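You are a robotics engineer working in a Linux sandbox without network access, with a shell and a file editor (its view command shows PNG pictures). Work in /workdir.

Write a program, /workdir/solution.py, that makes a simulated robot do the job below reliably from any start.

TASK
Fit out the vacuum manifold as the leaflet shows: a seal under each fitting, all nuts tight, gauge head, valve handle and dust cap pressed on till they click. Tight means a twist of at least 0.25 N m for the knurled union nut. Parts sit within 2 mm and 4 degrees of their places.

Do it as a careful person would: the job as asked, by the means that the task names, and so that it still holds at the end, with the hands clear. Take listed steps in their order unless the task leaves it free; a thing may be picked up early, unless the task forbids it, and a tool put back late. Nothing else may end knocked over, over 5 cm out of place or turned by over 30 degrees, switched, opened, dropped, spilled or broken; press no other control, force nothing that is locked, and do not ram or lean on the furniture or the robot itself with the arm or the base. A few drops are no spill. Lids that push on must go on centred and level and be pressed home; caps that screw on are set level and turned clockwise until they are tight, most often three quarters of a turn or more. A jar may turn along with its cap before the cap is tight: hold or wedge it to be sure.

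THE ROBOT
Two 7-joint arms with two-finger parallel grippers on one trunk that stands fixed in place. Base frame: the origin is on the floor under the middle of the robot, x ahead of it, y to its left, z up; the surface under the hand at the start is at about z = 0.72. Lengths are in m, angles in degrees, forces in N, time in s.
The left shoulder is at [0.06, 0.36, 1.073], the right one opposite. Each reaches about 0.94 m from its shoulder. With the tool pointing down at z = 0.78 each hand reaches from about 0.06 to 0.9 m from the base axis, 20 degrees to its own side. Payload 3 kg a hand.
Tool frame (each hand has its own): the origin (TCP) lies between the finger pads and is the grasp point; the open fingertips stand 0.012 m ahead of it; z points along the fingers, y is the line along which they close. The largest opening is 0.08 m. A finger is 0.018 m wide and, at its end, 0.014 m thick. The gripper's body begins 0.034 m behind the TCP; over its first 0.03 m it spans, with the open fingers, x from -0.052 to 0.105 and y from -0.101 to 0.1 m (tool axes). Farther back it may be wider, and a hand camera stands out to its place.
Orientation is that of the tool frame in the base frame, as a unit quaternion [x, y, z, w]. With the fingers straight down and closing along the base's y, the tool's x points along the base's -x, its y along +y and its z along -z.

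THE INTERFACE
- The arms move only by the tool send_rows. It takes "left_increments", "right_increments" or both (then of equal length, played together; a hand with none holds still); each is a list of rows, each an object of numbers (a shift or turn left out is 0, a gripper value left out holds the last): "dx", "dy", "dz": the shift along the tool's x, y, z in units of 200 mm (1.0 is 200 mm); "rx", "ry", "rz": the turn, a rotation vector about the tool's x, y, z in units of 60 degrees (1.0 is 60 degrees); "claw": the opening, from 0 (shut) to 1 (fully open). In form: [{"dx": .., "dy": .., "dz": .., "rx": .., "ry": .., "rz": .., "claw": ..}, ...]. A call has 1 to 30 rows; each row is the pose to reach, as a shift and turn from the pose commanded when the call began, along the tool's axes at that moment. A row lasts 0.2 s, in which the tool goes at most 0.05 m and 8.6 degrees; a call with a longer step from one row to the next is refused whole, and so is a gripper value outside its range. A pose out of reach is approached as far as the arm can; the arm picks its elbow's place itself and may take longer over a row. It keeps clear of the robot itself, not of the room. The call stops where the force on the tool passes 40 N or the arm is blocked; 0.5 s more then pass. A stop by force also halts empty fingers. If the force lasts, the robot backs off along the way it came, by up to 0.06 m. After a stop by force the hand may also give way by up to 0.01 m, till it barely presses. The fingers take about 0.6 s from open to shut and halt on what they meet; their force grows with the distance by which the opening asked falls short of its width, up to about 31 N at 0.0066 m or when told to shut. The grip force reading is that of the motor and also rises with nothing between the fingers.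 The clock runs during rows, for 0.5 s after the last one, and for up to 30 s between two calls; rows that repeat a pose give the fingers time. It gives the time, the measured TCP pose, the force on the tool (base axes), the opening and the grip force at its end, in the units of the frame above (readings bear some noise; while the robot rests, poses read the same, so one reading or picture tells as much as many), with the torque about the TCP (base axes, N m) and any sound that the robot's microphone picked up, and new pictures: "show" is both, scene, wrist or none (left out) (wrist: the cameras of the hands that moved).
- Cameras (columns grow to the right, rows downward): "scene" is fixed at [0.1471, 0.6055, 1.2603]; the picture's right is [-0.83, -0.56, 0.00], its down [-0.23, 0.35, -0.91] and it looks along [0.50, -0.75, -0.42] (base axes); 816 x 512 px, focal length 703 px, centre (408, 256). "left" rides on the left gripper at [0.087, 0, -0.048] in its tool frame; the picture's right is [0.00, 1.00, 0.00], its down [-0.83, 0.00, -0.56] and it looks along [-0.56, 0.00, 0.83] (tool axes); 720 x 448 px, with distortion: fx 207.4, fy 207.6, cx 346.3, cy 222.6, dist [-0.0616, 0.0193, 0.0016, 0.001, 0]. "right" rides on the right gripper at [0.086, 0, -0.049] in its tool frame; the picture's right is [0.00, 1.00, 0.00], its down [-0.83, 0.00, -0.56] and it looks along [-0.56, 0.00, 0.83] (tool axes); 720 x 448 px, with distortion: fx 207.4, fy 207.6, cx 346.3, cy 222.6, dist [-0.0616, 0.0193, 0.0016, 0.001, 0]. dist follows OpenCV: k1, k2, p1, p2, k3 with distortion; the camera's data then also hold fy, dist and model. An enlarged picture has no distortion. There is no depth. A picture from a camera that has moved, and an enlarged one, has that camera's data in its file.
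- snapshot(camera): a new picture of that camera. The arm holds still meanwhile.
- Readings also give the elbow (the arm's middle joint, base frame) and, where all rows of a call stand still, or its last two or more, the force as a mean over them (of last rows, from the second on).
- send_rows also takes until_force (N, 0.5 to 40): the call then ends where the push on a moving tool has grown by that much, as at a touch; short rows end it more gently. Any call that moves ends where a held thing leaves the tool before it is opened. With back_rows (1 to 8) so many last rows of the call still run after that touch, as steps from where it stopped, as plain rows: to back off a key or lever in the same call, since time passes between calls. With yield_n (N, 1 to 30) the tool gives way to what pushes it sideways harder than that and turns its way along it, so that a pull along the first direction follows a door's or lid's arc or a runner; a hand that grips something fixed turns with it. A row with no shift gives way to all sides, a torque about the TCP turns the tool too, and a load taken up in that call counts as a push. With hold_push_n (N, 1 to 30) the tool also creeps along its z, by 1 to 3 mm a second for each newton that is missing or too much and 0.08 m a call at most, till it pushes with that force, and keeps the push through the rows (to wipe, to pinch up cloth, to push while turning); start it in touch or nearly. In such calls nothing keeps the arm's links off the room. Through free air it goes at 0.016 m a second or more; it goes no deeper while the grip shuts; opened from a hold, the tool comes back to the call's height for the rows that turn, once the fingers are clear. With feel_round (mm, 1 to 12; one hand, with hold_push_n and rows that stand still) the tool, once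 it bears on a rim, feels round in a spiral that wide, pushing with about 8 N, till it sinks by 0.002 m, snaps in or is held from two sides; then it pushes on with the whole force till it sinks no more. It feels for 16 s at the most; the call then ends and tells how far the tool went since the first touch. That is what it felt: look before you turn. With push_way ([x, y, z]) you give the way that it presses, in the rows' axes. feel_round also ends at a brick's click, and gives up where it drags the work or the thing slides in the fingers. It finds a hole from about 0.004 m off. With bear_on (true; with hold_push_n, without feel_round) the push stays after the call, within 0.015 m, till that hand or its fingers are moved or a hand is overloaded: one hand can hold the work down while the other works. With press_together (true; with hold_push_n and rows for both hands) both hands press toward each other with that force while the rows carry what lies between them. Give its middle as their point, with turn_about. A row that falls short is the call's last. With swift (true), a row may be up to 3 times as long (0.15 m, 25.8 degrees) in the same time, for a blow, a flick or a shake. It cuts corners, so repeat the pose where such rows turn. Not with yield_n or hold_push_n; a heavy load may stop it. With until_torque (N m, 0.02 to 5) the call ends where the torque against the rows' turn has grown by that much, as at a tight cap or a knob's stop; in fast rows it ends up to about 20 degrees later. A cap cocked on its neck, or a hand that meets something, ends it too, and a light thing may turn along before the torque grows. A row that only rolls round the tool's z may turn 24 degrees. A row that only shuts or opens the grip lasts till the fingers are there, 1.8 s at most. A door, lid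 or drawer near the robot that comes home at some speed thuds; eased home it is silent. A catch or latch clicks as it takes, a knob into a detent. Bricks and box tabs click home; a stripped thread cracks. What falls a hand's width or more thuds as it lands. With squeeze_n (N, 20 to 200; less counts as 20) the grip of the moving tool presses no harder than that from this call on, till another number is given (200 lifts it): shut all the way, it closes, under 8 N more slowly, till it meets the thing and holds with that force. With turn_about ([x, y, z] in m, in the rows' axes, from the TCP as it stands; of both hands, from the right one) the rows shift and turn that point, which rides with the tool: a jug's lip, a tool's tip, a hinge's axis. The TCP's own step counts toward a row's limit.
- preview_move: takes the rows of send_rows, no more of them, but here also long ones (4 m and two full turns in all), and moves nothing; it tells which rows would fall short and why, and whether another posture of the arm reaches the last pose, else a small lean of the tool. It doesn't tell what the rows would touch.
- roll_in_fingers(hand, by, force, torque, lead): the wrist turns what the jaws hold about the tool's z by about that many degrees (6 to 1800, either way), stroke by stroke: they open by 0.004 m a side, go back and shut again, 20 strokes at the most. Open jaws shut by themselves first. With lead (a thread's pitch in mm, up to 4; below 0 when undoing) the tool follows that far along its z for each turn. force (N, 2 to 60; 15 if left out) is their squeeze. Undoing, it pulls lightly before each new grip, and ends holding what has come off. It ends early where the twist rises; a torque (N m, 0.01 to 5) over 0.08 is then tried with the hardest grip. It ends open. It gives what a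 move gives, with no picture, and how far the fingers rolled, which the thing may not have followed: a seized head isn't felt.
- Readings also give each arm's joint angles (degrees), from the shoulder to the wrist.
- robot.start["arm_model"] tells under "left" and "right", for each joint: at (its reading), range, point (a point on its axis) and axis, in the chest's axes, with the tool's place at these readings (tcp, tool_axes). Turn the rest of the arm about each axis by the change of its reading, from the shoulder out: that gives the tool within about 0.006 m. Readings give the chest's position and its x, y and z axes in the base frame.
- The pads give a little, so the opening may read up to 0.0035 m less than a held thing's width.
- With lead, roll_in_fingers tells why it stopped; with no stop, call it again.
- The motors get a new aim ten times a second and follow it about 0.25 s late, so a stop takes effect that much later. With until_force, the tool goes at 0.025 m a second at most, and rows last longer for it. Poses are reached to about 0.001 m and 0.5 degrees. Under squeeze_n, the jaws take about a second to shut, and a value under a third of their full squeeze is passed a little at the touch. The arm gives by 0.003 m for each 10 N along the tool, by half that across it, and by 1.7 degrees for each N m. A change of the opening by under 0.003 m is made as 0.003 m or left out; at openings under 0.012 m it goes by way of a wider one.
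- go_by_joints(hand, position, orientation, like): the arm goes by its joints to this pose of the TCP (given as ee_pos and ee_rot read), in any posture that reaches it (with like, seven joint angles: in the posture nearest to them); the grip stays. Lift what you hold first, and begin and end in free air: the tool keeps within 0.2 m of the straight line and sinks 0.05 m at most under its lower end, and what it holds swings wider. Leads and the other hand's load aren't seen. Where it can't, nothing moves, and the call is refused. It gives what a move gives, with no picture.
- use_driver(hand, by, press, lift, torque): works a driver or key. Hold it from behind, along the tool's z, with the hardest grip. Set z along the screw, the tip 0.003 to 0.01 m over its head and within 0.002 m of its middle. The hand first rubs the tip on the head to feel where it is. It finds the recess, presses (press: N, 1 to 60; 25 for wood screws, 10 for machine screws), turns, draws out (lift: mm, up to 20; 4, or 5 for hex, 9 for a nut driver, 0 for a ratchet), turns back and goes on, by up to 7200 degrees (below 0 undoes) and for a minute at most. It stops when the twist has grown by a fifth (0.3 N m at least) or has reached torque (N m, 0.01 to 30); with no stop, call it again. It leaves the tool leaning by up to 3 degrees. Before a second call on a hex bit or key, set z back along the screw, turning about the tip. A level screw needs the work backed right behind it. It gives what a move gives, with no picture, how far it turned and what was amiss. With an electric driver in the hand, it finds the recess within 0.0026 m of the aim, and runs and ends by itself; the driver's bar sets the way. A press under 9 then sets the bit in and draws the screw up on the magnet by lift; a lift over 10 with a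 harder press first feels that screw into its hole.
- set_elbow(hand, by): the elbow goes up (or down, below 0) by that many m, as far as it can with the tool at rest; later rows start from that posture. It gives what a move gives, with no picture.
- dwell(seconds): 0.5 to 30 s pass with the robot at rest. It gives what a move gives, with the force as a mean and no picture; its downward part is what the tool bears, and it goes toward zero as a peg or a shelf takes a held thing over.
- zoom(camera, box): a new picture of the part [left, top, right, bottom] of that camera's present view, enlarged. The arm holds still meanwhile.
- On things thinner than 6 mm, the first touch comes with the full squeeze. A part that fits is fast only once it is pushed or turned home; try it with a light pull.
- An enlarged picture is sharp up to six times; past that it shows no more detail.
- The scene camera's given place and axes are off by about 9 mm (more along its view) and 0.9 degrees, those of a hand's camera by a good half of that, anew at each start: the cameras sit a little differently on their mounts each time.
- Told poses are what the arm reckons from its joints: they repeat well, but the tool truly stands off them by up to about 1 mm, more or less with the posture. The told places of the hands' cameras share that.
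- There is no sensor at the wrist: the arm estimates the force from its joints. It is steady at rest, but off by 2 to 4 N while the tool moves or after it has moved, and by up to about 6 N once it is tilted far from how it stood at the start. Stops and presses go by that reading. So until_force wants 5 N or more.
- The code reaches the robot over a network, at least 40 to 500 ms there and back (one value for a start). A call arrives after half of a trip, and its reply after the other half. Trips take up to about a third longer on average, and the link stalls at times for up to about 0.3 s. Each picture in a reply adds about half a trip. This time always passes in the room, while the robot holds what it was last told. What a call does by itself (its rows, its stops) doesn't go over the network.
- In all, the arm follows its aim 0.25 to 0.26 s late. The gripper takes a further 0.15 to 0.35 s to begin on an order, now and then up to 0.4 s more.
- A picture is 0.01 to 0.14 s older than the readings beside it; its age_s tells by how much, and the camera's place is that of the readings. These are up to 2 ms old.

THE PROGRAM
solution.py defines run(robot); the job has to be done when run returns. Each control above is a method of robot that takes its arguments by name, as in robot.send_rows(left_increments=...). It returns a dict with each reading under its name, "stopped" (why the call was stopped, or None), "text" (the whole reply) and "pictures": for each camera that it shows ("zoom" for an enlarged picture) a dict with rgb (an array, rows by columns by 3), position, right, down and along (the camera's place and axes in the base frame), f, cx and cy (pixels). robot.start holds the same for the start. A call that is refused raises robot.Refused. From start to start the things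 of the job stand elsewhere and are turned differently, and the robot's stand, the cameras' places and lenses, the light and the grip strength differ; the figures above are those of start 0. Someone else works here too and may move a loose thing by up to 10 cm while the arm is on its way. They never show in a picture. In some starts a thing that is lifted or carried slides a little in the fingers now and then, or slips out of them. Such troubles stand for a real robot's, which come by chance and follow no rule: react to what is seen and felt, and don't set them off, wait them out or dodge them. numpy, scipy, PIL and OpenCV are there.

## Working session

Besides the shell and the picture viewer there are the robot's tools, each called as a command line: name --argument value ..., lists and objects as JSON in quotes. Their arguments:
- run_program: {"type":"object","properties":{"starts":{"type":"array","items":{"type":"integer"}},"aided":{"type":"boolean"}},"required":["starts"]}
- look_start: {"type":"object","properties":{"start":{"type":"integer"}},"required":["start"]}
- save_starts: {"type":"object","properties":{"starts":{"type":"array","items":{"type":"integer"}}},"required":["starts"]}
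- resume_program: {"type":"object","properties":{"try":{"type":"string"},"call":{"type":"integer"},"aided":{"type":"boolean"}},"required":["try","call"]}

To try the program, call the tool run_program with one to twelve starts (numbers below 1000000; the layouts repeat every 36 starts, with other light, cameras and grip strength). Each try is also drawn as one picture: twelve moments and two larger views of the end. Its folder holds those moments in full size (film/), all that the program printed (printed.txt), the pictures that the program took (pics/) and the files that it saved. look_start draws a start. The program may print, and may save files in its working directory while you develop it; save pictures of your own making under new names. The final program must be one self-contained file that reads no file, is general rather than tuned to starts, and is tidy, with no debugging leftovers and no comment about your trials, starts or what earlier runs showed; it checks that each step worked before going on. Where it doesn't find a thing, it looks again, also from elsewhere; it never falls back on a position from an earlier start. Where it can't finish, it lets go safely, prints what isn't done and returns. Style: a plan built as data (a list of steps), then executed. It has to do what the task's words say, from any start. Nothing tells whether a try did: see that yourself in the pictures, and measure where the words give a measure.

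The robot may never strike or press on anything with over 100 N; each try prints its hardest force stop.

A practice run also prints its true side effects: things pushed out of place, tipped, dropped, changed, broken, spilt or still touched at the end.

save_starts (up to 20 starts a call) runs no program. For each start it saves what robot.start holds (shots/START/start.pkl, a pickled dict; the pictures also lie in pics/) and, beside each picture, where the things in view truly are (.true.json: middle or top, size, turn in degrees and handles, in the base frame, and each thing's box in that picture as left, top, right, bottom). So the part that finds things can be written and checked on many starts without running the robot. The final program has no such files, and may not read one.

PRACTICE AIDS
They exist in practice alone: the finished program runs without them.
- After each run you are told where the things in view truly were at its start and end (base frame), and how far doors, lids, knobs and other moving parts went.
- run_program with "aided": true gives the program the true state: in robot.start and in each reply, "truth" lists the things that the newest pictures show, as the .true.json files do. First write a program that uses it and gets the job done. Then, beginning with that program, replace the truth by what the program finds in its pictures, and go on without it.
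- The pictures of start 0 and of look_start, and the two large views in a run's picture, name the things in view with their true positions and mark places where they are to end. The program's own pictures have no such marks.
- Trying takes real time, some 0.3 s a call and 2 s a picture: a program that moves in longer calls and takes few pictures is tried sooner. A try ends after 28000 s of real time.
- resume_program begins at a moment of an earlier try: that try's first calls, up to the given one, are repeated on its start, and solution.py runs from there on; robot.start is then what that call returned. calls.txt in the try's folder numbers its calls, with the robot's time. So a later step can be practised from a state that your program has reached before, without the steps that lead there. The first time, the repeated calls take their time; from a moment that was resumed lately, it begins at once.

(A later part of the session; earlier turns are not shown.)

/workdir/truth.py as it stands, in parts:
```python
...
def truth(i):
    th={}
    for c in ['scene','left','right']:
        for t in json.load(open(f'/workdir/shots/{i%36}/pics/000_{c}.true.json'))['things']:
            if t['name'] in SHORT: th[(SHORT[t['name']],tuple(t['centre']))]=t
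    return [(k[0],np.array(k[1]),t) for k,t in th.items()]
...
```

```bash
cd /workdir && ls && ls src dev runs && wc -l src/* dev/* && cat src/a_head.py src/b_shape.py
```

```text
cal0.pkl
dev
grid.py
pics
runs
sheet.py
shots
solution.py
src
start0
t1.py
t2.py
t3.py
t4.py
tab.py
truth.py
v
vis.py
dev:
base0.py
e1.py
e2.py
e3.py
e4.py

runs:
003_start7
004_start0
005_start0
006_start0
006_start1
006_start10
006_start11
006_start2
006_start3
006_start4
006_start5
006_start6
006_start7
006_start8
006_start9
007_start0
008_start14
008_start17
008_start21
008_start22
008_start23
008_start24
008_start30
008_start31
008_start34

src:
a_head.py
b_shape.py
c_view.py
   36 src/a_head.py
   81 src/b_shape.py
  148 src/c_view.py
   51 dev/base0.py
   12 dev/e1.py
   31 dev/e2.py
   12 dev/e3.py
   22 dev/e4.py
  393 total
"""Fit out the vacuum manifold: four seals, four fittings, four union nuts and three push-on tops."""
from dataclasses import dataclass, field

import cv2
import numpy as np
from scipy.optimize import least_squares
from scipy.spatial import cKDTree
from scipy.spatial.transform import Rotation

MM = 0.001
UP = np.array([0.0, 0.0, 1.0])
TABLE = 0.72


def unit(v):
    return np.asarray(v, float) / np.linalg.norm(v)


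def spin(vector):
    """The rotation matrix of a rotation vector given in degrees."""
    return Rotation.from_rotvec(vector, degrees=True).as_matrix()


def rotation_vector(matrix):
    return Rotation.from_matrix(matrix).as_rotvec(degrees=True)


def angle_between(a, b):
    return float(np.degrees(np.arctan2(np.linalg.norm(np.cross(a, b)), np.dot(a, b))))


def across(axis):
    """Two unit vectors square to the axis and to each other."""
    u = unit(np.cross(axis, [0.0, 1.0, 0.0] if abs(axis[1]) < 0.8 else [1.0, 0.0, 0.0]))
    return u, np.cross(axis, u)


# ---------------------------------------------------------------- the parts' shapes

class Shape:
    """A turned part. Its section is a closed line of (radius, height) in mm; a third entry marks a crisp rim."""

    CELL = 0.1 * MM

    def __init__(self, section):
        self.section = np.array([p[:2] for p in section], float) * MM
        self.rims = self.section[[len(p) > 2 for p in section]]
        self.radius, self.height = self.section.max(axis=0)
        self.lowest = self.section[:, 1].min()
        size = (np.array([self.height - self.lowest, self.radius]) / self.CELL).astype(int) + 1
        solid = np.zeros(size + 2, np.uint8)
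        cv2.fillPoly(solid, [np.round((self.section - [0, self.lowest]) / self.CELL + [0, 1]).astype(np.int32)], 1)
        self.solid = cv2.erode(solid, np.ones((3, 3), np.uint8)).astype(bool)
        self.walls = [(a, b) for a, b in zip(self.section, np.roll(self.section, -1, axis=0))
                      if b[1] - a[1] > 2.5 * MM and min(a[0], b[0]) > 0]

    def hides(self, base, axis, points, eye):
        """Which of the points this part hides from the eye."""
        ray = eye - points
        ray /= np.linalg.norm(ray, axis=1, keepdims=True)
        start = points - base
        reach = np.hypot(self.radius, (self.height - self.lowest) / 2)
        nearest = np.sum(((self.height + self.lowest) / 2 * axis - start) * ray, axis=1)
        first = np.maximum(nearest - reach, 0.35 * MM)
        steps = first[:, None] + np.maximum(nearest + reach - first, 0)[:, None] * np.linspace(0, 1, 48) ** 1.5
        h = (start @ axis)[:, None] + steps * (ray @ axis)[:, None]
        squared = np.sum(start ** 2, axis=1)[:, None] + 2 * steps * np.sum(start * ray, axis=1)[:, None] + steps ** 2
        r = np.sqrt(np.maximum(squared - h * h, 0))
        row = np.clip((h - self.lowest) / self.CELL + 1.5, 0, self.solid.shape[0] - 1).astype(int)
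        col = np.minimum(r / self.CELL + 0.5, self.solid.shape[1] - 1).astype(int)
        return self.solid[row, col].any(axis=1)

    def outline(self, base, axis, eye, step):
        """Points about a step apart, with their tangents, along the rims and flanks that the eye sees."""
        view = eye - base
        rise = view @ axis
        off = np.linalg.norm(view - rise * axis)
        u = (view - rise * axis) / off if off > 1e-6 else across(axis)[0]
        v = np.cross(axis, u)
        points, tangents = [], []
        for r, h in self.rims:
            a = np.linspace(0, 2 * np.pi, max(12, int(2 * np.pi * r / step)), endpoint=False)[:, None]
            points.append(base + h * axis + r * (np.cos(a) * u + np.sin(a) * v))
            tangents.append(np.cos(a) * v - np.sin(a) * u)
        for (r0, h0), (r1, h1) in self.walls:
            cos = (r0 + (r1 - r0) / (h1 - h0) * (rise - h0)) / max(off, 1e-9)
            if abs(cos) < 0.9:
                count = max(2, int((h1 - h0) / step))
                t = (np.arange(count)[:, None] + 0.5) / count
                for side in (-1, 1):
                    out = cos * u + side * np.sqrt(1 - cos * cos) * v
                    run = (r1 - r0) * out + (h1 - h0) * axis
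                    points.append(base + r0 * out + h0 * axis + t * run)
                    tangents.append(np.tile(unit(run), (count, 1)))
        points, tangents = np.vstack(points), np.vstack(tangents)
        seen = ~self.hides(base, axis, points, eye)
        return points[seen], tangents[seen]


RIM = "rim"
FLANGE = [(0, 4.5), (10.5, 4.5), (10.5, 0.8), (11.3, 0, RIM), (14.9, 0), (15.5, 0.6, RIM), (15.5, 6.4, RIM), (14.9, 7, RIM)]
SHAPES = {
    "port": Shape([(10.5, -14), (12.5, -14), (16.3, -14), (17, -13.3), (17, -1), (16, 0, RIM), (11.5, 0, RIM), (10.5, -1, RIM)]),
    "seal": Shape([(8, 0.3), (8.3, 0, RIM), (9.3, 0, RIM), (10, 0.8, RIM), (10, 4), (13.7, 4, RIM), (15, 6, RIM), (13.7, 8, RIM), (10, 8), (10, 11.2, RIM),
                   (9.3, 12, RIM), (8.3, 12, RIM), (8, 11.7)]),
    "sensor": Shape(FLANGE + [(9.5, 7, RIM), (9.5, 39, RIM), (8.5, 40, RIM), (6, 40, RIM), (6, 53, RIM), (5, 54, RIM), (0, 54)]),
    "valve": Shape(FLANGE + [(9.5, 7, RIM), (9.5, 32.5, RIM), (8, 34, RIM), (4, 34, RIM), (4, 47, RIM), (3, 48, RIM), (0, 48)]),
    "barb": Shape(FLANGE + [(9, 7, RIM), (9, 22, RIM), (7, 26), (6.5, 50), (6, 54, RIM), (4.3, 54, RIM), (4.3, 44), (0, 44)]),
    "stub": Shape(FLANGE + [(8.5, 7, RIM), (8.5, 16), (9.2, 16), (9.2, 33.5), (8.5, 33.5), (7.9, 34, RIM), (0, 34)]),
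    "nut": Shape([(18.5, 0, RIM), (21.4, 0, RIM), (22, 0.6), (22, 2), (22.7, 2), (22.7, 20.8), (22, 20.8), (22, 21.7, RIM), (20.9, 22.8, RIM),
                  (11.5, 22.8, RIM), (10.5, 21.8, RIM), (10.5, 18.8, RIM), (18.5, 18.8)]),
    "head": Shape([(0, 13), (6.3, 13), (6.3, 0, RIM), (18.4, 0), (19, 0.6, RIM), (19, 39, RIM), (18, 40, RIM), (17.3, 40), (17.3, 42.3, RIM), (16.3, 43.3, RIM),
                   (3, 43.3, RIM), (2.5, 44, RIM), (0, 44)]),
    "handle": Shape([(0, 11), (4.2, 11), (4.2, 0, RIM), (9, 0, RIM), (9, 3), (16.6, 3, RIM), (16.6, 14, RIM), (8.5, 14, RIM), (8, 15, RIM), (0, 15)]),
    "cap": Shape([(0, 16), (7, 16), (7, 0, RIM), (9.5, 0), (10, 0.5, RIM), (10, 16.5, RIM), (10, 19, RIM), (9, 20, RIM), (0, 20)]),
}
```

```bash
cd /workdir && cat src/c_view.py && cat dev/base0.py && cat dev/e3.py
```

```text
# ---------------------------------------------------------------- pictures

class View:
    """An enlarged picture from a hand camera, with its edges."""

    def __init__(self, picture, mount=np.zeros(6)):
        self.rgb = picture["rgb"]
        self.f, self.centre = picture["f"], np.array([picture["cx"], picture["cy"]]) - 0.5
        self.told_axes = Rotation.from_matrix(np.array([picture[k] for k in ("right", "down", "along")]).T).as_matrix()
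        self.told_eye = np.array(picture["position"], float)
        self.size = np.array(self.rgb.shape[1::-1])
        self.remount(mount)
        self.find_edges()

    def remount(self, mount):
        """Correct the told camera pose by a shift and a turn in the camera's own axes."""
        self.eye = self.told_eye + self.told_axes @ mount[:3]
        self.axes = self.told_axes @ spin(mount[3:])

    def find_edges(self):
        image = np.log(cv2.GaussianBlur(self.rgb.astype(np.float32), (0, 0), 0.9) + 30)
        gx = cv2.Scharr(image, -1, 1, 0, scale=1 / 32)
        gy = cv2.Scharr(image, -1, 0, 1, scale=1 / 32)
        xx, yy, xy = (gx * gx).sum(2), (gy * gy).sum(2), (gx * gy).sum(2)
        strength = np.sqrt(np.hypot(xx - yy, 2 * xy))
        angle = 0.5 * np.arctan2(2 * xy, xx - yy)
        floor = max(0.008, 2.6 * float(np.percentile(strength, 35)))
        nx, ny = np.cos(angle), np.sin(angle)
        cols, rows = np.meshgrid(*(np.arange(n, dtype=np.float32) for n in self.size))
        ahead = cv2.remap(strength, cols + nx, rows + ny, cv2.INTER_LINEAR, borderValue=9)
        behind = cv2.remap(strength, cols - nx, rows - ny, cv2.INTER_LINEAR, borderValue=9)
        crest = (strength > floor) & (strength >= ahead) & (strength > behind)
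        s, a, b = strength[crest], ahead[crest], behind[crest]
        self.normals = np.column_stack([nx[crest], ny[crest]]).astype(float)
        self.edges = np.column_stack([cols[crest], rows[crest]]) + self.normals * (0.5 * (a - b) / (2 * s - a - b))[:, None]
        self.weights = s * s / (s * s + (1.8 * floor) ** 2)
        self.tree = cKDTree(self.edges)
        self.bearing = np.zeros(strength.shape + (2,), np.float32)
        self.bearing[crest] = self.weights[:, None] * np.column_stack([np.cos(2 * angle[crest]), np.sin(2 * angle[crest])])
        self.blurred = {}

    def project(self, points):
        local = (points - self.eye) @ self.axes
        return local[..., :2] / np.maximum(local[..., 2:], 1e-3) * self.f + self.centre

    def rays(self, pixels):
        flat = (np.asarray(pixels, float) - self.centre) / self.f
        return np.concatenate([flat, np.ones(flat.shape[:-1] + (1,))], axis=-1) @ self.axes.T

    def on_level(self, pixels, z):
        rays = self.rays(pixels)
        return self.eye + rays * ((z - self.eye[2]) / np.minimum(rays[..., 2:], -0.05))

    def shows(self, pixels, margin=2):
        return np.all((pixels >= margin) & (pixels <= self.size - 1 - margin), axis=-1)

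    def scale(self, point):
        """Pixels to the metre at a point."""
        return self.f / max((point - self.eye) @ self.axes[:, 2], 0.02)

    def trace(self, shape, base, axis, step, screens=()):
        """The part's outline where the picture can show it: points, pixels and normals."""
        points, tangents = shape.outline(base, axis, self.eye, step)
        pixels = self.project(points)
        keep = self.shows(pixels)
        for screen in screens:
            keep[keep] = ~screen(points[keep], self.eye)
        run = self.project(points[keep] + 1e-5 * tangents[keep]) - pixels[keep]
        run /= np.linalg.norm(run, axis=1, keepdims=True) + 1e-12
        return points[keep], pixels[keep], run[:, ::-1] * [-1, 1], keep.mean()

    def agreement(self, pixels, normals, blur):
        """How well edges of like direction lie along outlines (last axes: point, coordinate); 1 is a perfect match."""
        blur = round(blur, 1)
        if blur not in self.blurred:
            self.blurred[blur] = cv2.GaussianBlur(self.bearing, (0, 0), blur) * (2.5 * blur)
        flat = pixels.reshape(-1, pixels.shape[-2], 2).astype(np.float32)
        found = cv2.remap(self.blurred[blur], flat, None, cv2.INTER_LINEAR)
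        wanted = np.column_stack([normals[:, 0] ** 2 - normals[:, 1] ** 2, 2 * normals[:, 0] * normals[:, 1]])
        return np.clip((found * wanted).sum(-1), -0.3, 1.0).mean(-1).reshape(pixels.shape[:-2])

    def match(self, pixels, normals, gate):
        """For each outline point, how far along its normal the nearest edge of like direction lies, and its weight."""
        far, index = self.tree.query(pixels, k=10, distance_upper_bound=gate + 1.0)
        index = np.minimum(index, len(self.edges) - 1)
        alike = np.abs(np.einsum("nkc,nc->nk", self.normals[index], normals)) > 0.92
        far = np.where(alike, far, np.inf)
        best = far.argmin(axis=1)
        rows = np.arange(len(pixels))
        chosen = index[rows, best]
        gap = np.sum((self.edges[chosen] - pixels) * normals, axis=1)
        weight = np.isfinite(far[rows, best]) * np.clip(1 - (gap / gate) ** 2, 0, 1) ** 2 * self.weights[chosen]
        return gap, weight

    def sweep(self, shape, base, axis, shifts, blur, screens=()):
        """The shift of the part that fits the edges best, and how well."""
        points, _, normals, _ = self.trace(shape, base, axis, max(1.5 * MM, 4 / self.scale(base)), screens)
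        if len(points) < 12:
            return base, 0.0
        scores = np.concatenate([self.agreement(self.project(points + chunk[:, None]), normals, blur)
                                 for chunk in np.array_split(shifts, len(shifts) // 2000 + 1)])
        return base + shifts[scores.argmax()], float(scores.max())

    def settle(self, shape, base, axis, slack, tilt=0.0, screens=(), gates=(3.0, 2.2, 1.6, 1.2, 1.2)):
        """Draw the outline onto the nearest edges. Slack is how far the part may move along x, y, z, or a matrix of such ways."""
        ways = np.diag(slack) if np.ndim(slack) == 1 else np.asarray(slack)
        moved = np.zeros(5)
        step = max(0.7 * MM, 2.5 / self.scale(base))
        score = share = 0.0
        for gate in gates:
            points, pixels, normals, share = self.trace(shape, base, axis, step, screens)
            if len(points) < 12:
                return base, axis, 0.0, share
            gap, weight = self.match(pixels, normals, gate)
            score = float(weight.mean())
            pivot = base + shape.height / 2 * axis
            turns = np.radians(tilt) * np.array(across(axis))
            motions = [np.broadcast_to(w, points.shape) for w in ways] + [np.cross(t, points - pivot) for t in turns]
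            slopes = np.column_stack([np.sum((self.project(points + 0.01 * m) - pixels) * normals, axis=1) / 0.01 for m in motions])
            firm = slopes.T * weight / 1.5 ** 2
            change = np.linalg.solve(firm @ slopes + np.eye(5), firm @ gap - moved)
            moved += change
            axis = spin(np.degrees(change[3:] @ turns)) @ axis
            base = pivot + change[:3] @ ways - shape.height / 2 * axis
        return base, axis, score, share


def lattice(*ways):
    """All shifts made of steps along some directions; each way is (direction, reach, step)."""
    shifts = np.zeros((1, 3))
    for direction, reach, step in ways:
        count = int(round(reach / step))
        line = np.arange(-count, count + 1)[:, None] * step * np.asarray(direction, float)
        shifts = (shifts[:, None] + line).reshape(-1, 3)
    return shifts


def locate(view, shape, base, axis=UP, reach=6 * MM, depth=6 * MM, tilt=0.0, screens=()):
    """Fit a part that is within reach of base as the camera sees it, and within depth along the line of sight."""
    sight = unit(base + shape.height / 2 * axis - view.eye)
    u, v = across(sight)
    pixel = 1 / view.scale(base)
    coarse = max(1.5, round(reach / pixel / 24, 1))
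    base, _ = view.sweep(shape, base, axis, lattice((u, reach, 1.4 * coarse * pixel), (v, reach, 1.4 * coarse * pixel), (sight, depth, max(depth / 2, MM))), coarse, screens)
    base, _ = view.sweep(shape, base, axis, lattice((u, 2 * coarse * pixel, 1.2 * pixel), (v, 2 * coarse * pixel, 1.2 * pixel), (sight, depth / 2, max(depth / 6, MM / 2))), 1.2, screens)
    return view.settle(shape, base, axis, np.array([5 * MM * u, 5 * MM * v, depth * sight]), tilt, screens)

import numpy as np, cv2, pickle, time, json
from scipy.spatial.transform import Rotation as Rot
np.set_printoptions(precision=4, suppress=True, linewidth=160)

def down(yaw=0.0, lean=0.0):
    """tool pointing down; yaw 0: camera toward the robot; lean>0: fingers point away from the camera"""
    R0 = np.array([[-1.,0,0],[0,1,0],[0,0,-1]])
    return Rot.from_euler('z', yaw, degrees=True).as_matrix() @ R0 @ Rot.from_euler('y', -lean, degrees=True).as_matrix()

class Hand:
    def __init__(s, robot, side):
        s.robot, s.side = robot, side
        s.take(robot.start); s.cp, s.cR = s.p.copy(), s.R.copy()
    def take(s, r):
        s.r = r
        s.p = np.array(r[s.side+'_ee_pos']); s.R = Rot.from_quat(r[s.side+'_ee_rot']).as_matrix()
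        s.f = np.array(r[s.side+'_force']); s.t=np.array(r[s.side+'_torque']); s.w = r[s.side+'_opening']; s.q=np.array(r[s.side+'_joint angles'])
        return r
    def rows(s, p, R, step=0.045, astep=8.0, claw=None):
        d = s.cR.T @ (np.array(p)-s.cp); rv = Rot.from_matrix(s.cR.T @ R).as_rotvec(degrees=True)
        n = max(1, int(np.ceil(max(np.linalg.norm(d)/step, np.linalg.norm(rv)/astep))))
        out=[]
        for k in range(1,n+1):
            a=d*k/n/0.2; b=rv*k/n/60
            row=dict(dx=a[0],dy=a[1],dz=a[2],rx=b[0],ry=b[1],rz=b[2])
            if claw is not None: row['claw']=claw
            out.append({k:float(v) for k,v in row.items()})
        return out
    def move(s, p, R=None, step=0.045, astep=8.0, claw=None, **kw):
        R = s.cR if R is None else R
        rows=s.rows(p,R,step,astep,claw)
        assert len(rows)<=30
        r=s.take(s.robot.send_rows(**{s.side+'_increments':rows}, **kw))
        if r['stopped'] or np.linalg.norm(s.p-p)>0.004:
            s.cp,s.cR=s.p.copy(),s.R.copy()
        else:
            s.cp,s.cR=np.array(p,float),R.copy()
        return r
    def rep(s, tag=''):
        print(tag, 't',s.r['time'],'p',s.p,'err',(s.p-s.cp)*1000,'aerr',Rot.from_matrix(s.R@s.cR.T).as_rotvec(degrees=True),'f',s.f,'tq',s.t,'w',s.w,'q',s.q,'stop',s.r['stopped'])
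    def zoom_at(s, X, half=60, cam=None):
        c=s.robot.start['pictures'][s.side]
        R0=Rot.from_quat(s.robot.start[s.side+'_ee_rot']).as_matrix(); p0=np.array(s.robot.start[s.side+'_ee_pos'])
        Rc=s.R@R0.T@np.array([c['right'],c['down'],c['along']]).T; pc=s.p+s.R@R0.T@(c['position']-p0)
        K=np.array([[c['f'],0,c['cx']],[0,c['fy'],c['cy']],[0,0,1]])
        uv=cv2.projectPoints(((np.array(X)-pc)@Rc).reshape(1,3),np.zeros(3),np.zeros(3),K,np.array(c['dist']))[0].ravel()
        hv=half*448/720
        box=[int(uv[0]-half),int(uv[1]-hv),int(uv[0]+half),int(uv[1]+hv)]
        r=s.robot.zoom(camera=s.side,box=box)
        z=r['pictures']['zoom']; print('zoom',box,z['rgb'].shape,{k:v for k,v in z.items() if k!='rgb'})
        return z
def run(robot):
    R=Hand(robot,'right'); L=Hand(robot,'left')
    out=[]; truth={}
    def shot(h):
        r=robot.zoom(camera=h.side,box=[186,35,506,235])
        out.append((h.side,r['pictures']['zoom'],{k:v for k,v in r.items() if k not in('pictures','text')}))
    for x in (0.42,0.60,0.76):
        L.move([x,0.12,1.05]); shot(L)
    L.move([0.40,0.35,1.05])
    for x,y in ((0.42,-0.50),(0.60,-0.50),(0.76,-0.50),(0.76,-0.19),(0.60,-0.19),(0.42,-0.19)):
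        R.move([x,y,1.05]); shot(R)
    pickle.dump(out,open('survey.pkl','wb'))
```

```bash
cd /workdir && cat vis.py truth.py sheet.py t2.py && cat dev/e4.py
```

```text
import glob,pickle,json,time
for _f in sorted(glob.glob('/workdir/src/*.py')): exec(compile(open(_f).read(),_f,'exec'))
np.set_printoptions(precision=4, suppress=True, linewidth=170)
def draw(view,items,k=1,crop=None,gamma=0.8):
    im=(255*(view.rgb[...,::-1]/255.)**gamma).astype(np.uint8)
    im=cv2.resize(im,None,fx=k,fy=k,interpolation=cv2.INTER_CUBIC)
    allp=[]
    for it in items:
        shape,base,axis=it[:3]
        p,px,n,_=view.trace(shape,base,axis,max(0.7*MM,3/view.scale(base)),it[3] if len(it)>3 else ())
        if not len(p): continue
        g,w=view.match(px,n,1.2); allp.append(px)
        for q,ww in zip(px,w):
            cv2.circle(im,tuple(np.round(((q+0.5)*k-0.5)*8).astype(int)),8 if k>1 else 5,(0,255,0) if ww>0.2 else (255,0,255),-1,cv2.LINE_AA,3)
    if crop:
        c=((np.vstack(allp).min(0)+np.vstack(allp).max(0))/2*k)
        im=cv2.getRectSubPix(im,crop,tuple(float(x) for x in c))
    return im
def tile(ims,cols,out):
    ims=list(ims)
    while len(ims)%cols: ims.append(np.zeros_like(ims[0]))
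    cv2.imwrite(out,np.vstack([np.hstack(ims[i:i+cols]) for i in range(0,len(ims),cols)]))
import json,numpy as np
SHORT={'centring seal':'seal','sensor tube':'sensor','brass vent valve':'valve','copper hose barb':'barb','blue blanking stub':'stub','knurled union nut':'nut','green gauge head':'head','black valve handle':'handle','red dust cap':'cap'}
def truth(i):
    th={}
    for c in ['scene','left','right']:
        for t in json.load(open(f'/workdir/shots/{i%36}/pics/000_{c}.true.json'))['things']:
            if t['name'] in SHORT: th[(SHORT[t['name']],tuple(t['centre']))]=t
    return [(k[0],np.array(k[1]),t) for k,t in th.items()]
if __name__=='__main__':
    H=dict(seal=.734,sensor=.765,valve=.752,barb=.765,stub=.752,nut=.745,head=.76,handle=.737,cap=.742)
    def reach(z,th):
        th=np.radians(th); wz=z+.207*np.cos(th)-.088*np.sin(th)
        return np.sqrt(.7194**2-(1.073-wz)**2)+.088*np.cos(th)+.207*np.sin(th)
    for i in range(36):
        out=[]
        for n,c,t in truth(i):
            d=min(np.hypot(c[0]-.06,c[1]-s*.36) for s in (1,-1))
            need=next((a for a in range(0,50) if reach(H[n],a)>d+0.003),99)
            if need: out.append(f'{n}({c[0]:.3f},{c[1]:.3f}) lean {need}')
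            if t['tilt']: out.append(f'[tilt {n} {t["tilt"]}]')
        print(i,out)
import cv2, numpy as np, sys
def sheet(fs,out,cols=3,w=640,label=True):
    ims=[]
    for f in fs:
        im=cv2.imread(f) if isinstance(f,str) else f
        h=int(w*450/720)
        im=cv2.resize(im,(w,h),interpolation=cv2.INTER_AREA)
        if label and isinstance(f,str): cv2.putText(im,f.split('/')[-1][:-4],(5,20),0,0.6,(0,255,255),2)
        ims.append(im)
    while len(ims)%cols: ims.append(np.zeros_like(ims[0]))
    cv2.imwrite(out,np.vstack([np.hstack(ims[i:i+cols]) for i in range(0,len(ims),cols)]))
if __name__=='__main__':
    sheet(sys.argv[4:],sys.argv[1],int(sys.argv[2]),int(sys.argv[3]))
from vis import *
D=pickle.load(open('runs/007_start0/views.pkl','rb'))
obs=[]
for i,(side,name,X,z,r) in enumerate(D):
    if name=='fingers' or i in (1,2,3): continue
    v=View(z); sh=SHAPES[name]; b=np.array([X[0],X[1],0.72]) if name!='port' else np.array([0.79,-0.265,0.795])
    b2,a,s,sh_=locate(v,sh,b,reach=(12 if name!='port' else 20)*MM,depth=8*MM)
    obs.append(dict(side=side,name=name,v=v,loc=(b2+UP*sh.height*0.7-v.eye)@v.axes,h=sh.height*0.7,b=b))
res={}
for side in ('right','left'):
    O=[o for o in obs if o['side']==side and o['name']!='handle']
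    names=sorted({o['name'] for o in O})
    def f(x):
        r=[]
        for o in O:
            o['v'].remount(np.r_[x[:3]*MM,x[3:6]]); k=names.index(o['name'])
            P=o['b']+x[6+3*k:9+3*k]*MM+UP*o['h']
            l=(P-o['v'].eye)@o['v'].axes; e=(l-o['loc'])/MM; s=unit(l)
            r+=list((e-s*(e@s))/0.15+s*(e@s)/1.5)
        for k,n in enumerate(names):
            if n!='port': r.append(x[8+3*k]/0.4)
        return np.r_[r,x[3:6]/1.0]
    s=least_squares(f,np.zeros(6+3*len(names)),loss='soft_l1')
    print(side,s.x[:6]); print(names,s.x[6:].reshape(-1,3)); print(f(s.x)[:3*len(O)].reshape(-1,3).round(1).tolist())
    res[side]=(np.r_[s.x[:3]*MM,s.x[3:6]],{n:s.x[6+3*k:9+3*k]*MM for k,n in enumerate(names)})
pickle.dump(res,open('cal0.pkl','wb'))
def run(robot):
    R=Hand(robot,'right'); L=Hand(robot,'left')
    out=[]
    def shot(h,name,X,half):
        z=h.zoom_at(X,half)
        out.append((h.side,name,X,z,h.r))
    L.move([0.40,0.35,1.05])
    todo=[('nut',[0.607,-0.375,0.72],0.023),('head',[0.548,-0.238,0.72],0.044),('cap',[0.462,-0.085,0.72],0.02),('handle',[0.596,-0.014,0.72],0.015),('sensor',[0.672,0.01,0.72],0.054),('seal',[0.667,-0.057,0.72],0.012),('stub',[0.657,-0.145,0.72],0.034),('valve',[0.786,-0.401,0.72],0.048),('port',[0.775,-0.24,0.77],0.02)]
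    def views(h,name,X,hh):
        X=np.array(X); C=X+[0,0,hh/2]
        for yaw,back,up in ((0,0,0.085),(70,0.03,0.075),(-70,-0.03,0.10),(0,0.07,0.06)):
            Rr=down(yaw); p=X+Rr[:,0]*back+[0,0,up+hh*0.5]; p[2]=max(p[2],0.80)
            h.move(p,Rr); h.rep(name)
            shot(h,name,C,62 if up>0.08 else 75)
        h.move(h.cp+[0,0,0.05])
    for t in todo: views(R,*t)
    R.move([0.4,-0.45,1.0])
    views(L,'barb',[0.808,0.065,0.72],0.054); views(L,'nut',[0.631,0.084,0.72],0.023)
    L.move([0.5,0.1,0.95])
    for w in (1,0.5,0):
        L.move(L.cp,claw=w); L.move(L.cp); shot(L,'fingers',L.p+[0,0,0.0],130)
    pickle.dump(out,open('views.pkl','wb'))
```

View /workdir/start0/pics/000_scene.png

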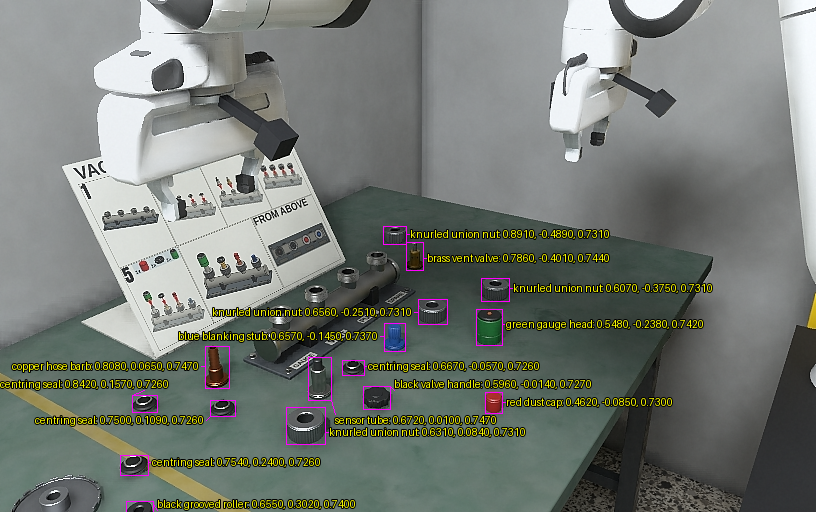

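```bash
cd /workdir && python3 -c "
from truth import *
for n,c,t in truth(0): print(n,t)
" ; tail -30 runs/005_start0/printed.txt | cut -c1-260; ls runs/005_start0 runs/005_start0/film; head -20 runs/005_start0/calls.txt
```

```text
seal {'name': 'centring seal', 'centre': [0.75, 0.109, 0.726], 'size': [0.03, 0.029, 0.012], 'yaw': -126.0, 'tilt': 0, 'foot_top_z': [0.72, 0.732], 'box': [517, 268, 530, 277]}
sensor {'name': 'sensor tube', 'centre': [0.672, 0.01, 0.747], 'size': [0.031, 0.031, 0.054], 'yaw': -148.0, 'tilt': 0, 'foot_top_z': [0.72, 0.774], 'box': [490, 242, 516, 267]}
seal {'name': 'centring seal', 'centre': [0.754, 0.24, 0.726], 'size': [0.03, 0.029, 0.012], 'yaw': -31.0, 'tilt': 0, 'foot_top_z': [0.72, 0.732], 'box': [566, 269, 581, 278]}
valve {'name': 'brass vent valve', 'centre': [0.786, -0.401, 0.744], 'size': [0.031, 0.031, 0.048], 'yaw': -115.0, 'tilt': 0, 'foot_top_z': [0.72, 0.768], 'box': [312, 278, 325, 299]}
seal {'name': 'centring seal', 'centre': [0.842, 0.157, 0.726], 'size': [0.03, 0.029, 0.012], 'yaw': -38.0, 'tilt': 0, 'foot_top_z': [0.72, 0.732], 'box': [519, 292, 530, 300]}
barb {'name': 'copper hose barb', 'centre': [0.808, 0.065, 0.747], 'size': [0.031, 0.031, 0.054], 'yaw': -21.0, 'tilt': 0, 'foot_top_z': [0.72, 0.774], 'box': [490, 282, 511, 306]}
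seal {'name': 'centring seal', 'centre': [0.667, -0.057, 0.726], 'size': [0.03, 0.029, 0.012], 'yaw': 20.0, 'tilt': 0, 'foot_top_z': [0.72, 0.732], 'box': [463, 242, 477, 253]}
stub {'name': 'blue blanking stub', 'centre': [0.657, -0.145, 0.737], 'size': [0.031, 0.031, 0.034], 'yaw': -22.0, 'tilt': 0, 'foot_top_z': [0.72, 0.754], 'box': [424, 237, 441, 256]}
nut {'name': 'knurled union nut', 'centre': [0.631, 0.084, 0.731], 'size': [0.046, 0.046, 0.023], 'yaw': 172.0, 'tilt': 0, 'foot_top_z': [0.72, 0.743], 'box': [526, 225, 556, 248]}
nut {'name': 'knurled union nut', 'centre': [0.607, -0.375, 0.731], 'size': [0.046, 0.046, 0.023], 'yaw': 98.0, 'tilt': 0, 'foot_top_z': [0.72, 0.743], 'box': [312, 214, 336, 239]}
nut {'name': 'knurled union nut', 'centre': [0.891, -0.489, 0.731], 'size': [0.046, 0.046, 0.023], 'yaw': -152.0, 'tilt': 0, 'foot_top_z': [0.72, 0.743], 'box': [281, 301, 298, 318]}
nut {'name': 'knurled union nut', 'centre': [0.656, -0.251, 0.731], 'size': [0.046, 0.046, 0.023], 'yaw': 33.0, 'tilt': 0, 'foot_top_z': [0.72, 0.743], 'box': [373, 234, 396, 256]}
head {'name': 'green gauge head', 'centre': [0.548, -0.238, 0.742], 'size': [0.038, 0.038, 0.044], 'yaw': 153.0, 'tilt': 0, 'foot_top_z': [0.72, 0.764], 'box': [386, 188, 411, 218]}
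handle {'name': 'black valve handle', 'centre': [0.596, -0.014, 0.727], 'size': [0.035, 0.035, 0.015], 'yaw': -157.0, 'tilt': 0, 'foot_top_z': [0.72, 0.735], 'box': [493, 213, 514, 230]}
cap {'name': 'red dust cap', 'centre': [0.462, -0.085, 0.73], 'size': [0.02, 0.02, 0.02], 'yaw': 134.0, 'tilt': 0, 'foot_top_z': [0.72, 0.74], 'box': [485, 146, 504, 163]}
===== stub
zoom [276, 210, 416, 297] (450, 720, 3) {'position': array([ 0.5684, -0.1452,  0.8293]), 'right': array([-0.0022,  1.    ,  0.0002]), 'down': array([0.8252, 0.0017, 0.565 ]), 'along': array([ 0.565 ,  0.0013, -0.8252]), 'f': 1053.2, 'cx': 362.0, 'cy': 66.2, 'a
down t 122.4 p [ 0.6565 -0.1448  0.7517] err [-0.5  0.2 -0.3] aerr [ 0.     -0.2292  0.1146] f [-1.2  2.5  0.9] tq [-0.22 -0.08 -0.01] w 0.0594 q [37.3 71.2  5.5 51.7 -6.4 57.2 42.7] stop None
grip t 123.9 p [ 0.6566 -0.1447  0.7517] err [-0.4  0.3 -0.3] aerr [ 0.     -0.2292  0.1146] f [-1.1  2.5  0.8] tq [-0.23 -0.07  0.  ] w 0.0182 q [37.3 71.2  5.5 51.7 -6.4 57.2 42.7] stop None
31.0
up t 125.7 p [ 0.6571 -0.1445  0.8797] err [ 0.1  0.5 -0.3] aerr [ 0.1146 -0.1146  0.1146] f [-1.5  1.9 -1.2] tq [-0.2  -0.11 -0.05] w 0.0182 q [36.8 57.5  6.  57.6 -5.7 65.1 42.6] stop None
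zoom [276, 285, 416, 372] (450, 720, 3) {'position': array([ 0.5686, -0.1451,  0.9269]), 'right': array([-0.0023,  1.    ,  0.0003]), 'down': array([0.8252, 0.0018, 0.5648]), 'along': array([ 0.5648,  0.0015, -0.8252]), 'f': 1024.3, 'cx': 362.4, 'cy': -309.3, 
side t 128.5 p [0.4493 0.1528 1.0086] err [-0.38  0.12  0.12] aerr [0.009  0.0669 0.032 ] f [1.1 1.8 0.4] tq [-0.14  0.08  0.25] w 0.0182 q [ 20.   -0.5  12.1 126.4 -10.   77.3 -20. ] stop None
under t 130.8 p [0.4499 0.1526 1.0091] err [ 0.22 -0.08  0.62] aerr [-0.0769 -0.2705  0.0588] f [1.1 4.6 2.9] tq [-0.62 -0.13  0.39] w 0.0182 q [ 27.3  28.8  12.5  96.5 -22.8 123.6 -13.4] stop None
put t 137.0 p [ 0.6573 -0.1449  0.7531] err [0.3 0.1 0.6] aerr [0. 0. 0.] f [-0.4  2.9 -0.5] tq [-0.07 -0.07  0.15] w 0.0182 q [37.5 71.4  5.2 51.1 -5.8 57.7 42.2] stop None
===== head
zoom [276, 207, 416, 294] (450, 720, 3) {'position': array([ 0.4596, -0.2384,  0.8336]), 'right': array([0.0006, 1.    , 0.0001]), 'down': array([ 0.8274, -0.0006,  0.5616]), 'along': array([ 0.5616, -0.0002, -0.8274]), 'f': 1053.2, 'cx': 362.0, 'cy': 81.5, 'a
down t 144.3 p [ 0.548  -0.2381  0.756 ] err [ 0.  -0.1  0. ] aerr [0.1146 0.1146 0.    ] f [ 0.5  1.5 -0.3] tq [-0.18  0.19  0.06] w 0.0601 q [47.5 67.5  5.7 58.  -6.4 54.8 53.3] stop None
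grip t 145.8 p [ 0.5479 -0.238   0.7558] err [-0.1  0.  -0.2] aerr [0.     0.1146 0.    ] f [ 0.5  1.6 -0.2] tq [-0.17  0.2   0.07] w 0.0373 q [47.4 67.5  5.7 58.  -6.4 54.8 53.3] stop None
30.8
up t 147.7 p [ 0.5483 -0.2379  0.8804] err [0.3 0.1 0.4] aerr [0. 0. 0.] f [-1.3  1.4 -2.5] tq [-0.08 -0.11 -0.02] w 0.0373 q [46.9 54.6  6.2 62.7 -5.7 63.  53.1] stop None
zoom [276, 285, 416, 372] (450, 720, 3) {'position': array([ 0.4599, -0.238 ,  0.9282]), 'right': array([0.0005, 1.    , 0.0002]), 'down': array([ 0.8275, -0.0005,  0.5616]), 'along': array([ 0.5616, -0.0002, -0.8275]), 'f': 1024.3, 'cx': 362.4, 'cy': -309.3, 
side t 150.8 p [0.4495 0.1528 1.0088] err [-0.18  0.12  0.32] aerr [ 0.0433 -0.1063  0.0514] f [-0.9  2.8 -0.3] tq [-0.17 -0.14  0.27] w 0.0373 q [ 20.2  -0.7  11.9 126.6 -10.   77.1 -19.9] stop None
under t 153.1 p [0.4501 0.1523 1.0089] err [ 0.42 -0.38  0.42] aerr [ 0.195  -0.1606 -0.1145] f [0.3 3.2 1.7] tq [-0.35 -0.2   0.27] w 0.0373 q [ 27.6  29.   12.4  96.3 -22.9 123.8 -13.5] stop None
put t 159.0 p [ 0.5476 -0.2379  0.7567] err [-0.4  0.1  0.2] aerr [ 0.1146 -0.1146  0.    ] f [-1.9  1.8 -2.3] tq [-0.1  -0.06 -0.08] w 0.0373 q [47.4 67.2  5.7 58.5 -6.7 54.6 53.5] stop None
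===== barb
zoom [277, 198, 417, 286] (450, 720, 3) {'position': array([0.7187, 0.064 , 0.8422]), 'right': array([-0.0002,  1.    ,  0.0009]), 'down': array([ 0.8253, -0.0003,  0.5647]), 'along': array([ 0.5647,  0.0009, -0.8253]), 'f': 1050.2, 'cx': 356.8, 'cy': 125.6, '
down t 169.1 p [0.8063 0.0661 0.7791] err [0. 0. 0.] aerr [0. 0. 0.] f [0.3 1.6 0.5] tq [-0.22 -0.04  0.13] w 0.0604 q [20.8 80.7  2.4 29.7 -2.7 69.5 22.1] stop None
grip t 170.7 p [0.8064 0.0659 0.7793] err [ 0.1 -0.2  0.2] aerr [-0.     -0.1146 -0.0001] f [0.3 2.5 0.4] tq [-0.29 -0.05  0.09] w 0.0129 q [20.8 80.7  2.4 29.7 -2.7 69.5 22.1] stop None
31.1
up t 172.2 p [0.8079 0.065  0.8797] err [-0.1  0.  -0.3] aerr [0. 0. 0.] f [-0.7  1.5 -2.3] tq [-0.11 -0.1  -0.01] w 0.0129 q [20.6 68.1  2.6 38.1 -2.6 73.7 22.3] stop None
zoom [276, 285, 416, 372] (450, 720, 3) {'position': array([0.7196, 0.0645, 0.9278]), 'right': array([0.0002, 1.    , 0.0005]), 'down': array([ 0.8253, -0.0004,  0.5648]), 'along': array([ 0.5648,  0.0004, -0.8253]), 'f': 1024.3, 'cx': 362.4, 'cy': -309.3, 'ag
side t 175.3 p [0.4492 0.1535 1.0085] err [-0.48  0.82  0.02] aerr [-0.2285 -0.0879 -0.0154] f [ 0.   1.7 -0.1] tq [ 0.14 -0.05  0.12] w 0.0129 q [ 23.   -0.8   9.  126.8  -9.9  76.9 -20.1] stop None
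under t 177.6 p [0.4496 0.153  1.0081] err [-0.08  0.32 -0.38] aerr [-0.0577 -0.1743  0.2304] f [1.  3.7 3.4] tq [-0.42 -0.03  0.48] w 0.0129 q [ 29.7  28.5   9.7  96.7 -22.  123.1 -14.2] stop None
put t 183.9 p [0.808  0.0648 0.779 ] err [0. 0. 0.] aerr [0. 0. 0.] f [-6.7  4.1 18. ] tq [ 0.01 -0.14  0.08] w 0.0129 q [21.  82.2  1.9 27.1 -2.  69.9 21.9] stop None
runs/005_start0:
calls.txt
film
film.png
pics
printed.txt
solution.py

runs/005_start0/film:
00_0s.png
01_15s.png
02_28s.png
03_46s.png
04_59s.png
05_78s.png
06_91s.png
07_109s.png
08_122s.png
09_146s.png
10_165s.png
11_188s.png
1 1.9 s send_rows
2 3.6 s send_rows
3 4.9 s send_rows
4 5.1 s zoom
5 6.8 s send_rows
6 8.4 s send_rows
7 10.1 s send_rows
8 10.3 s zoom
9 12.9 s send_rows
10 13.2 s zoom
11 15.2 s send_rows
12 15.4 s zoom
13 18.6 s send_rows
14 19.9 s send_rows
15 21.2 s send_rows
16 22.6 s send_rows
17 23.9 s send_rows
18 26.2 s send_rows
19 27.6 s send_rows
20 27.8 s zoom
```

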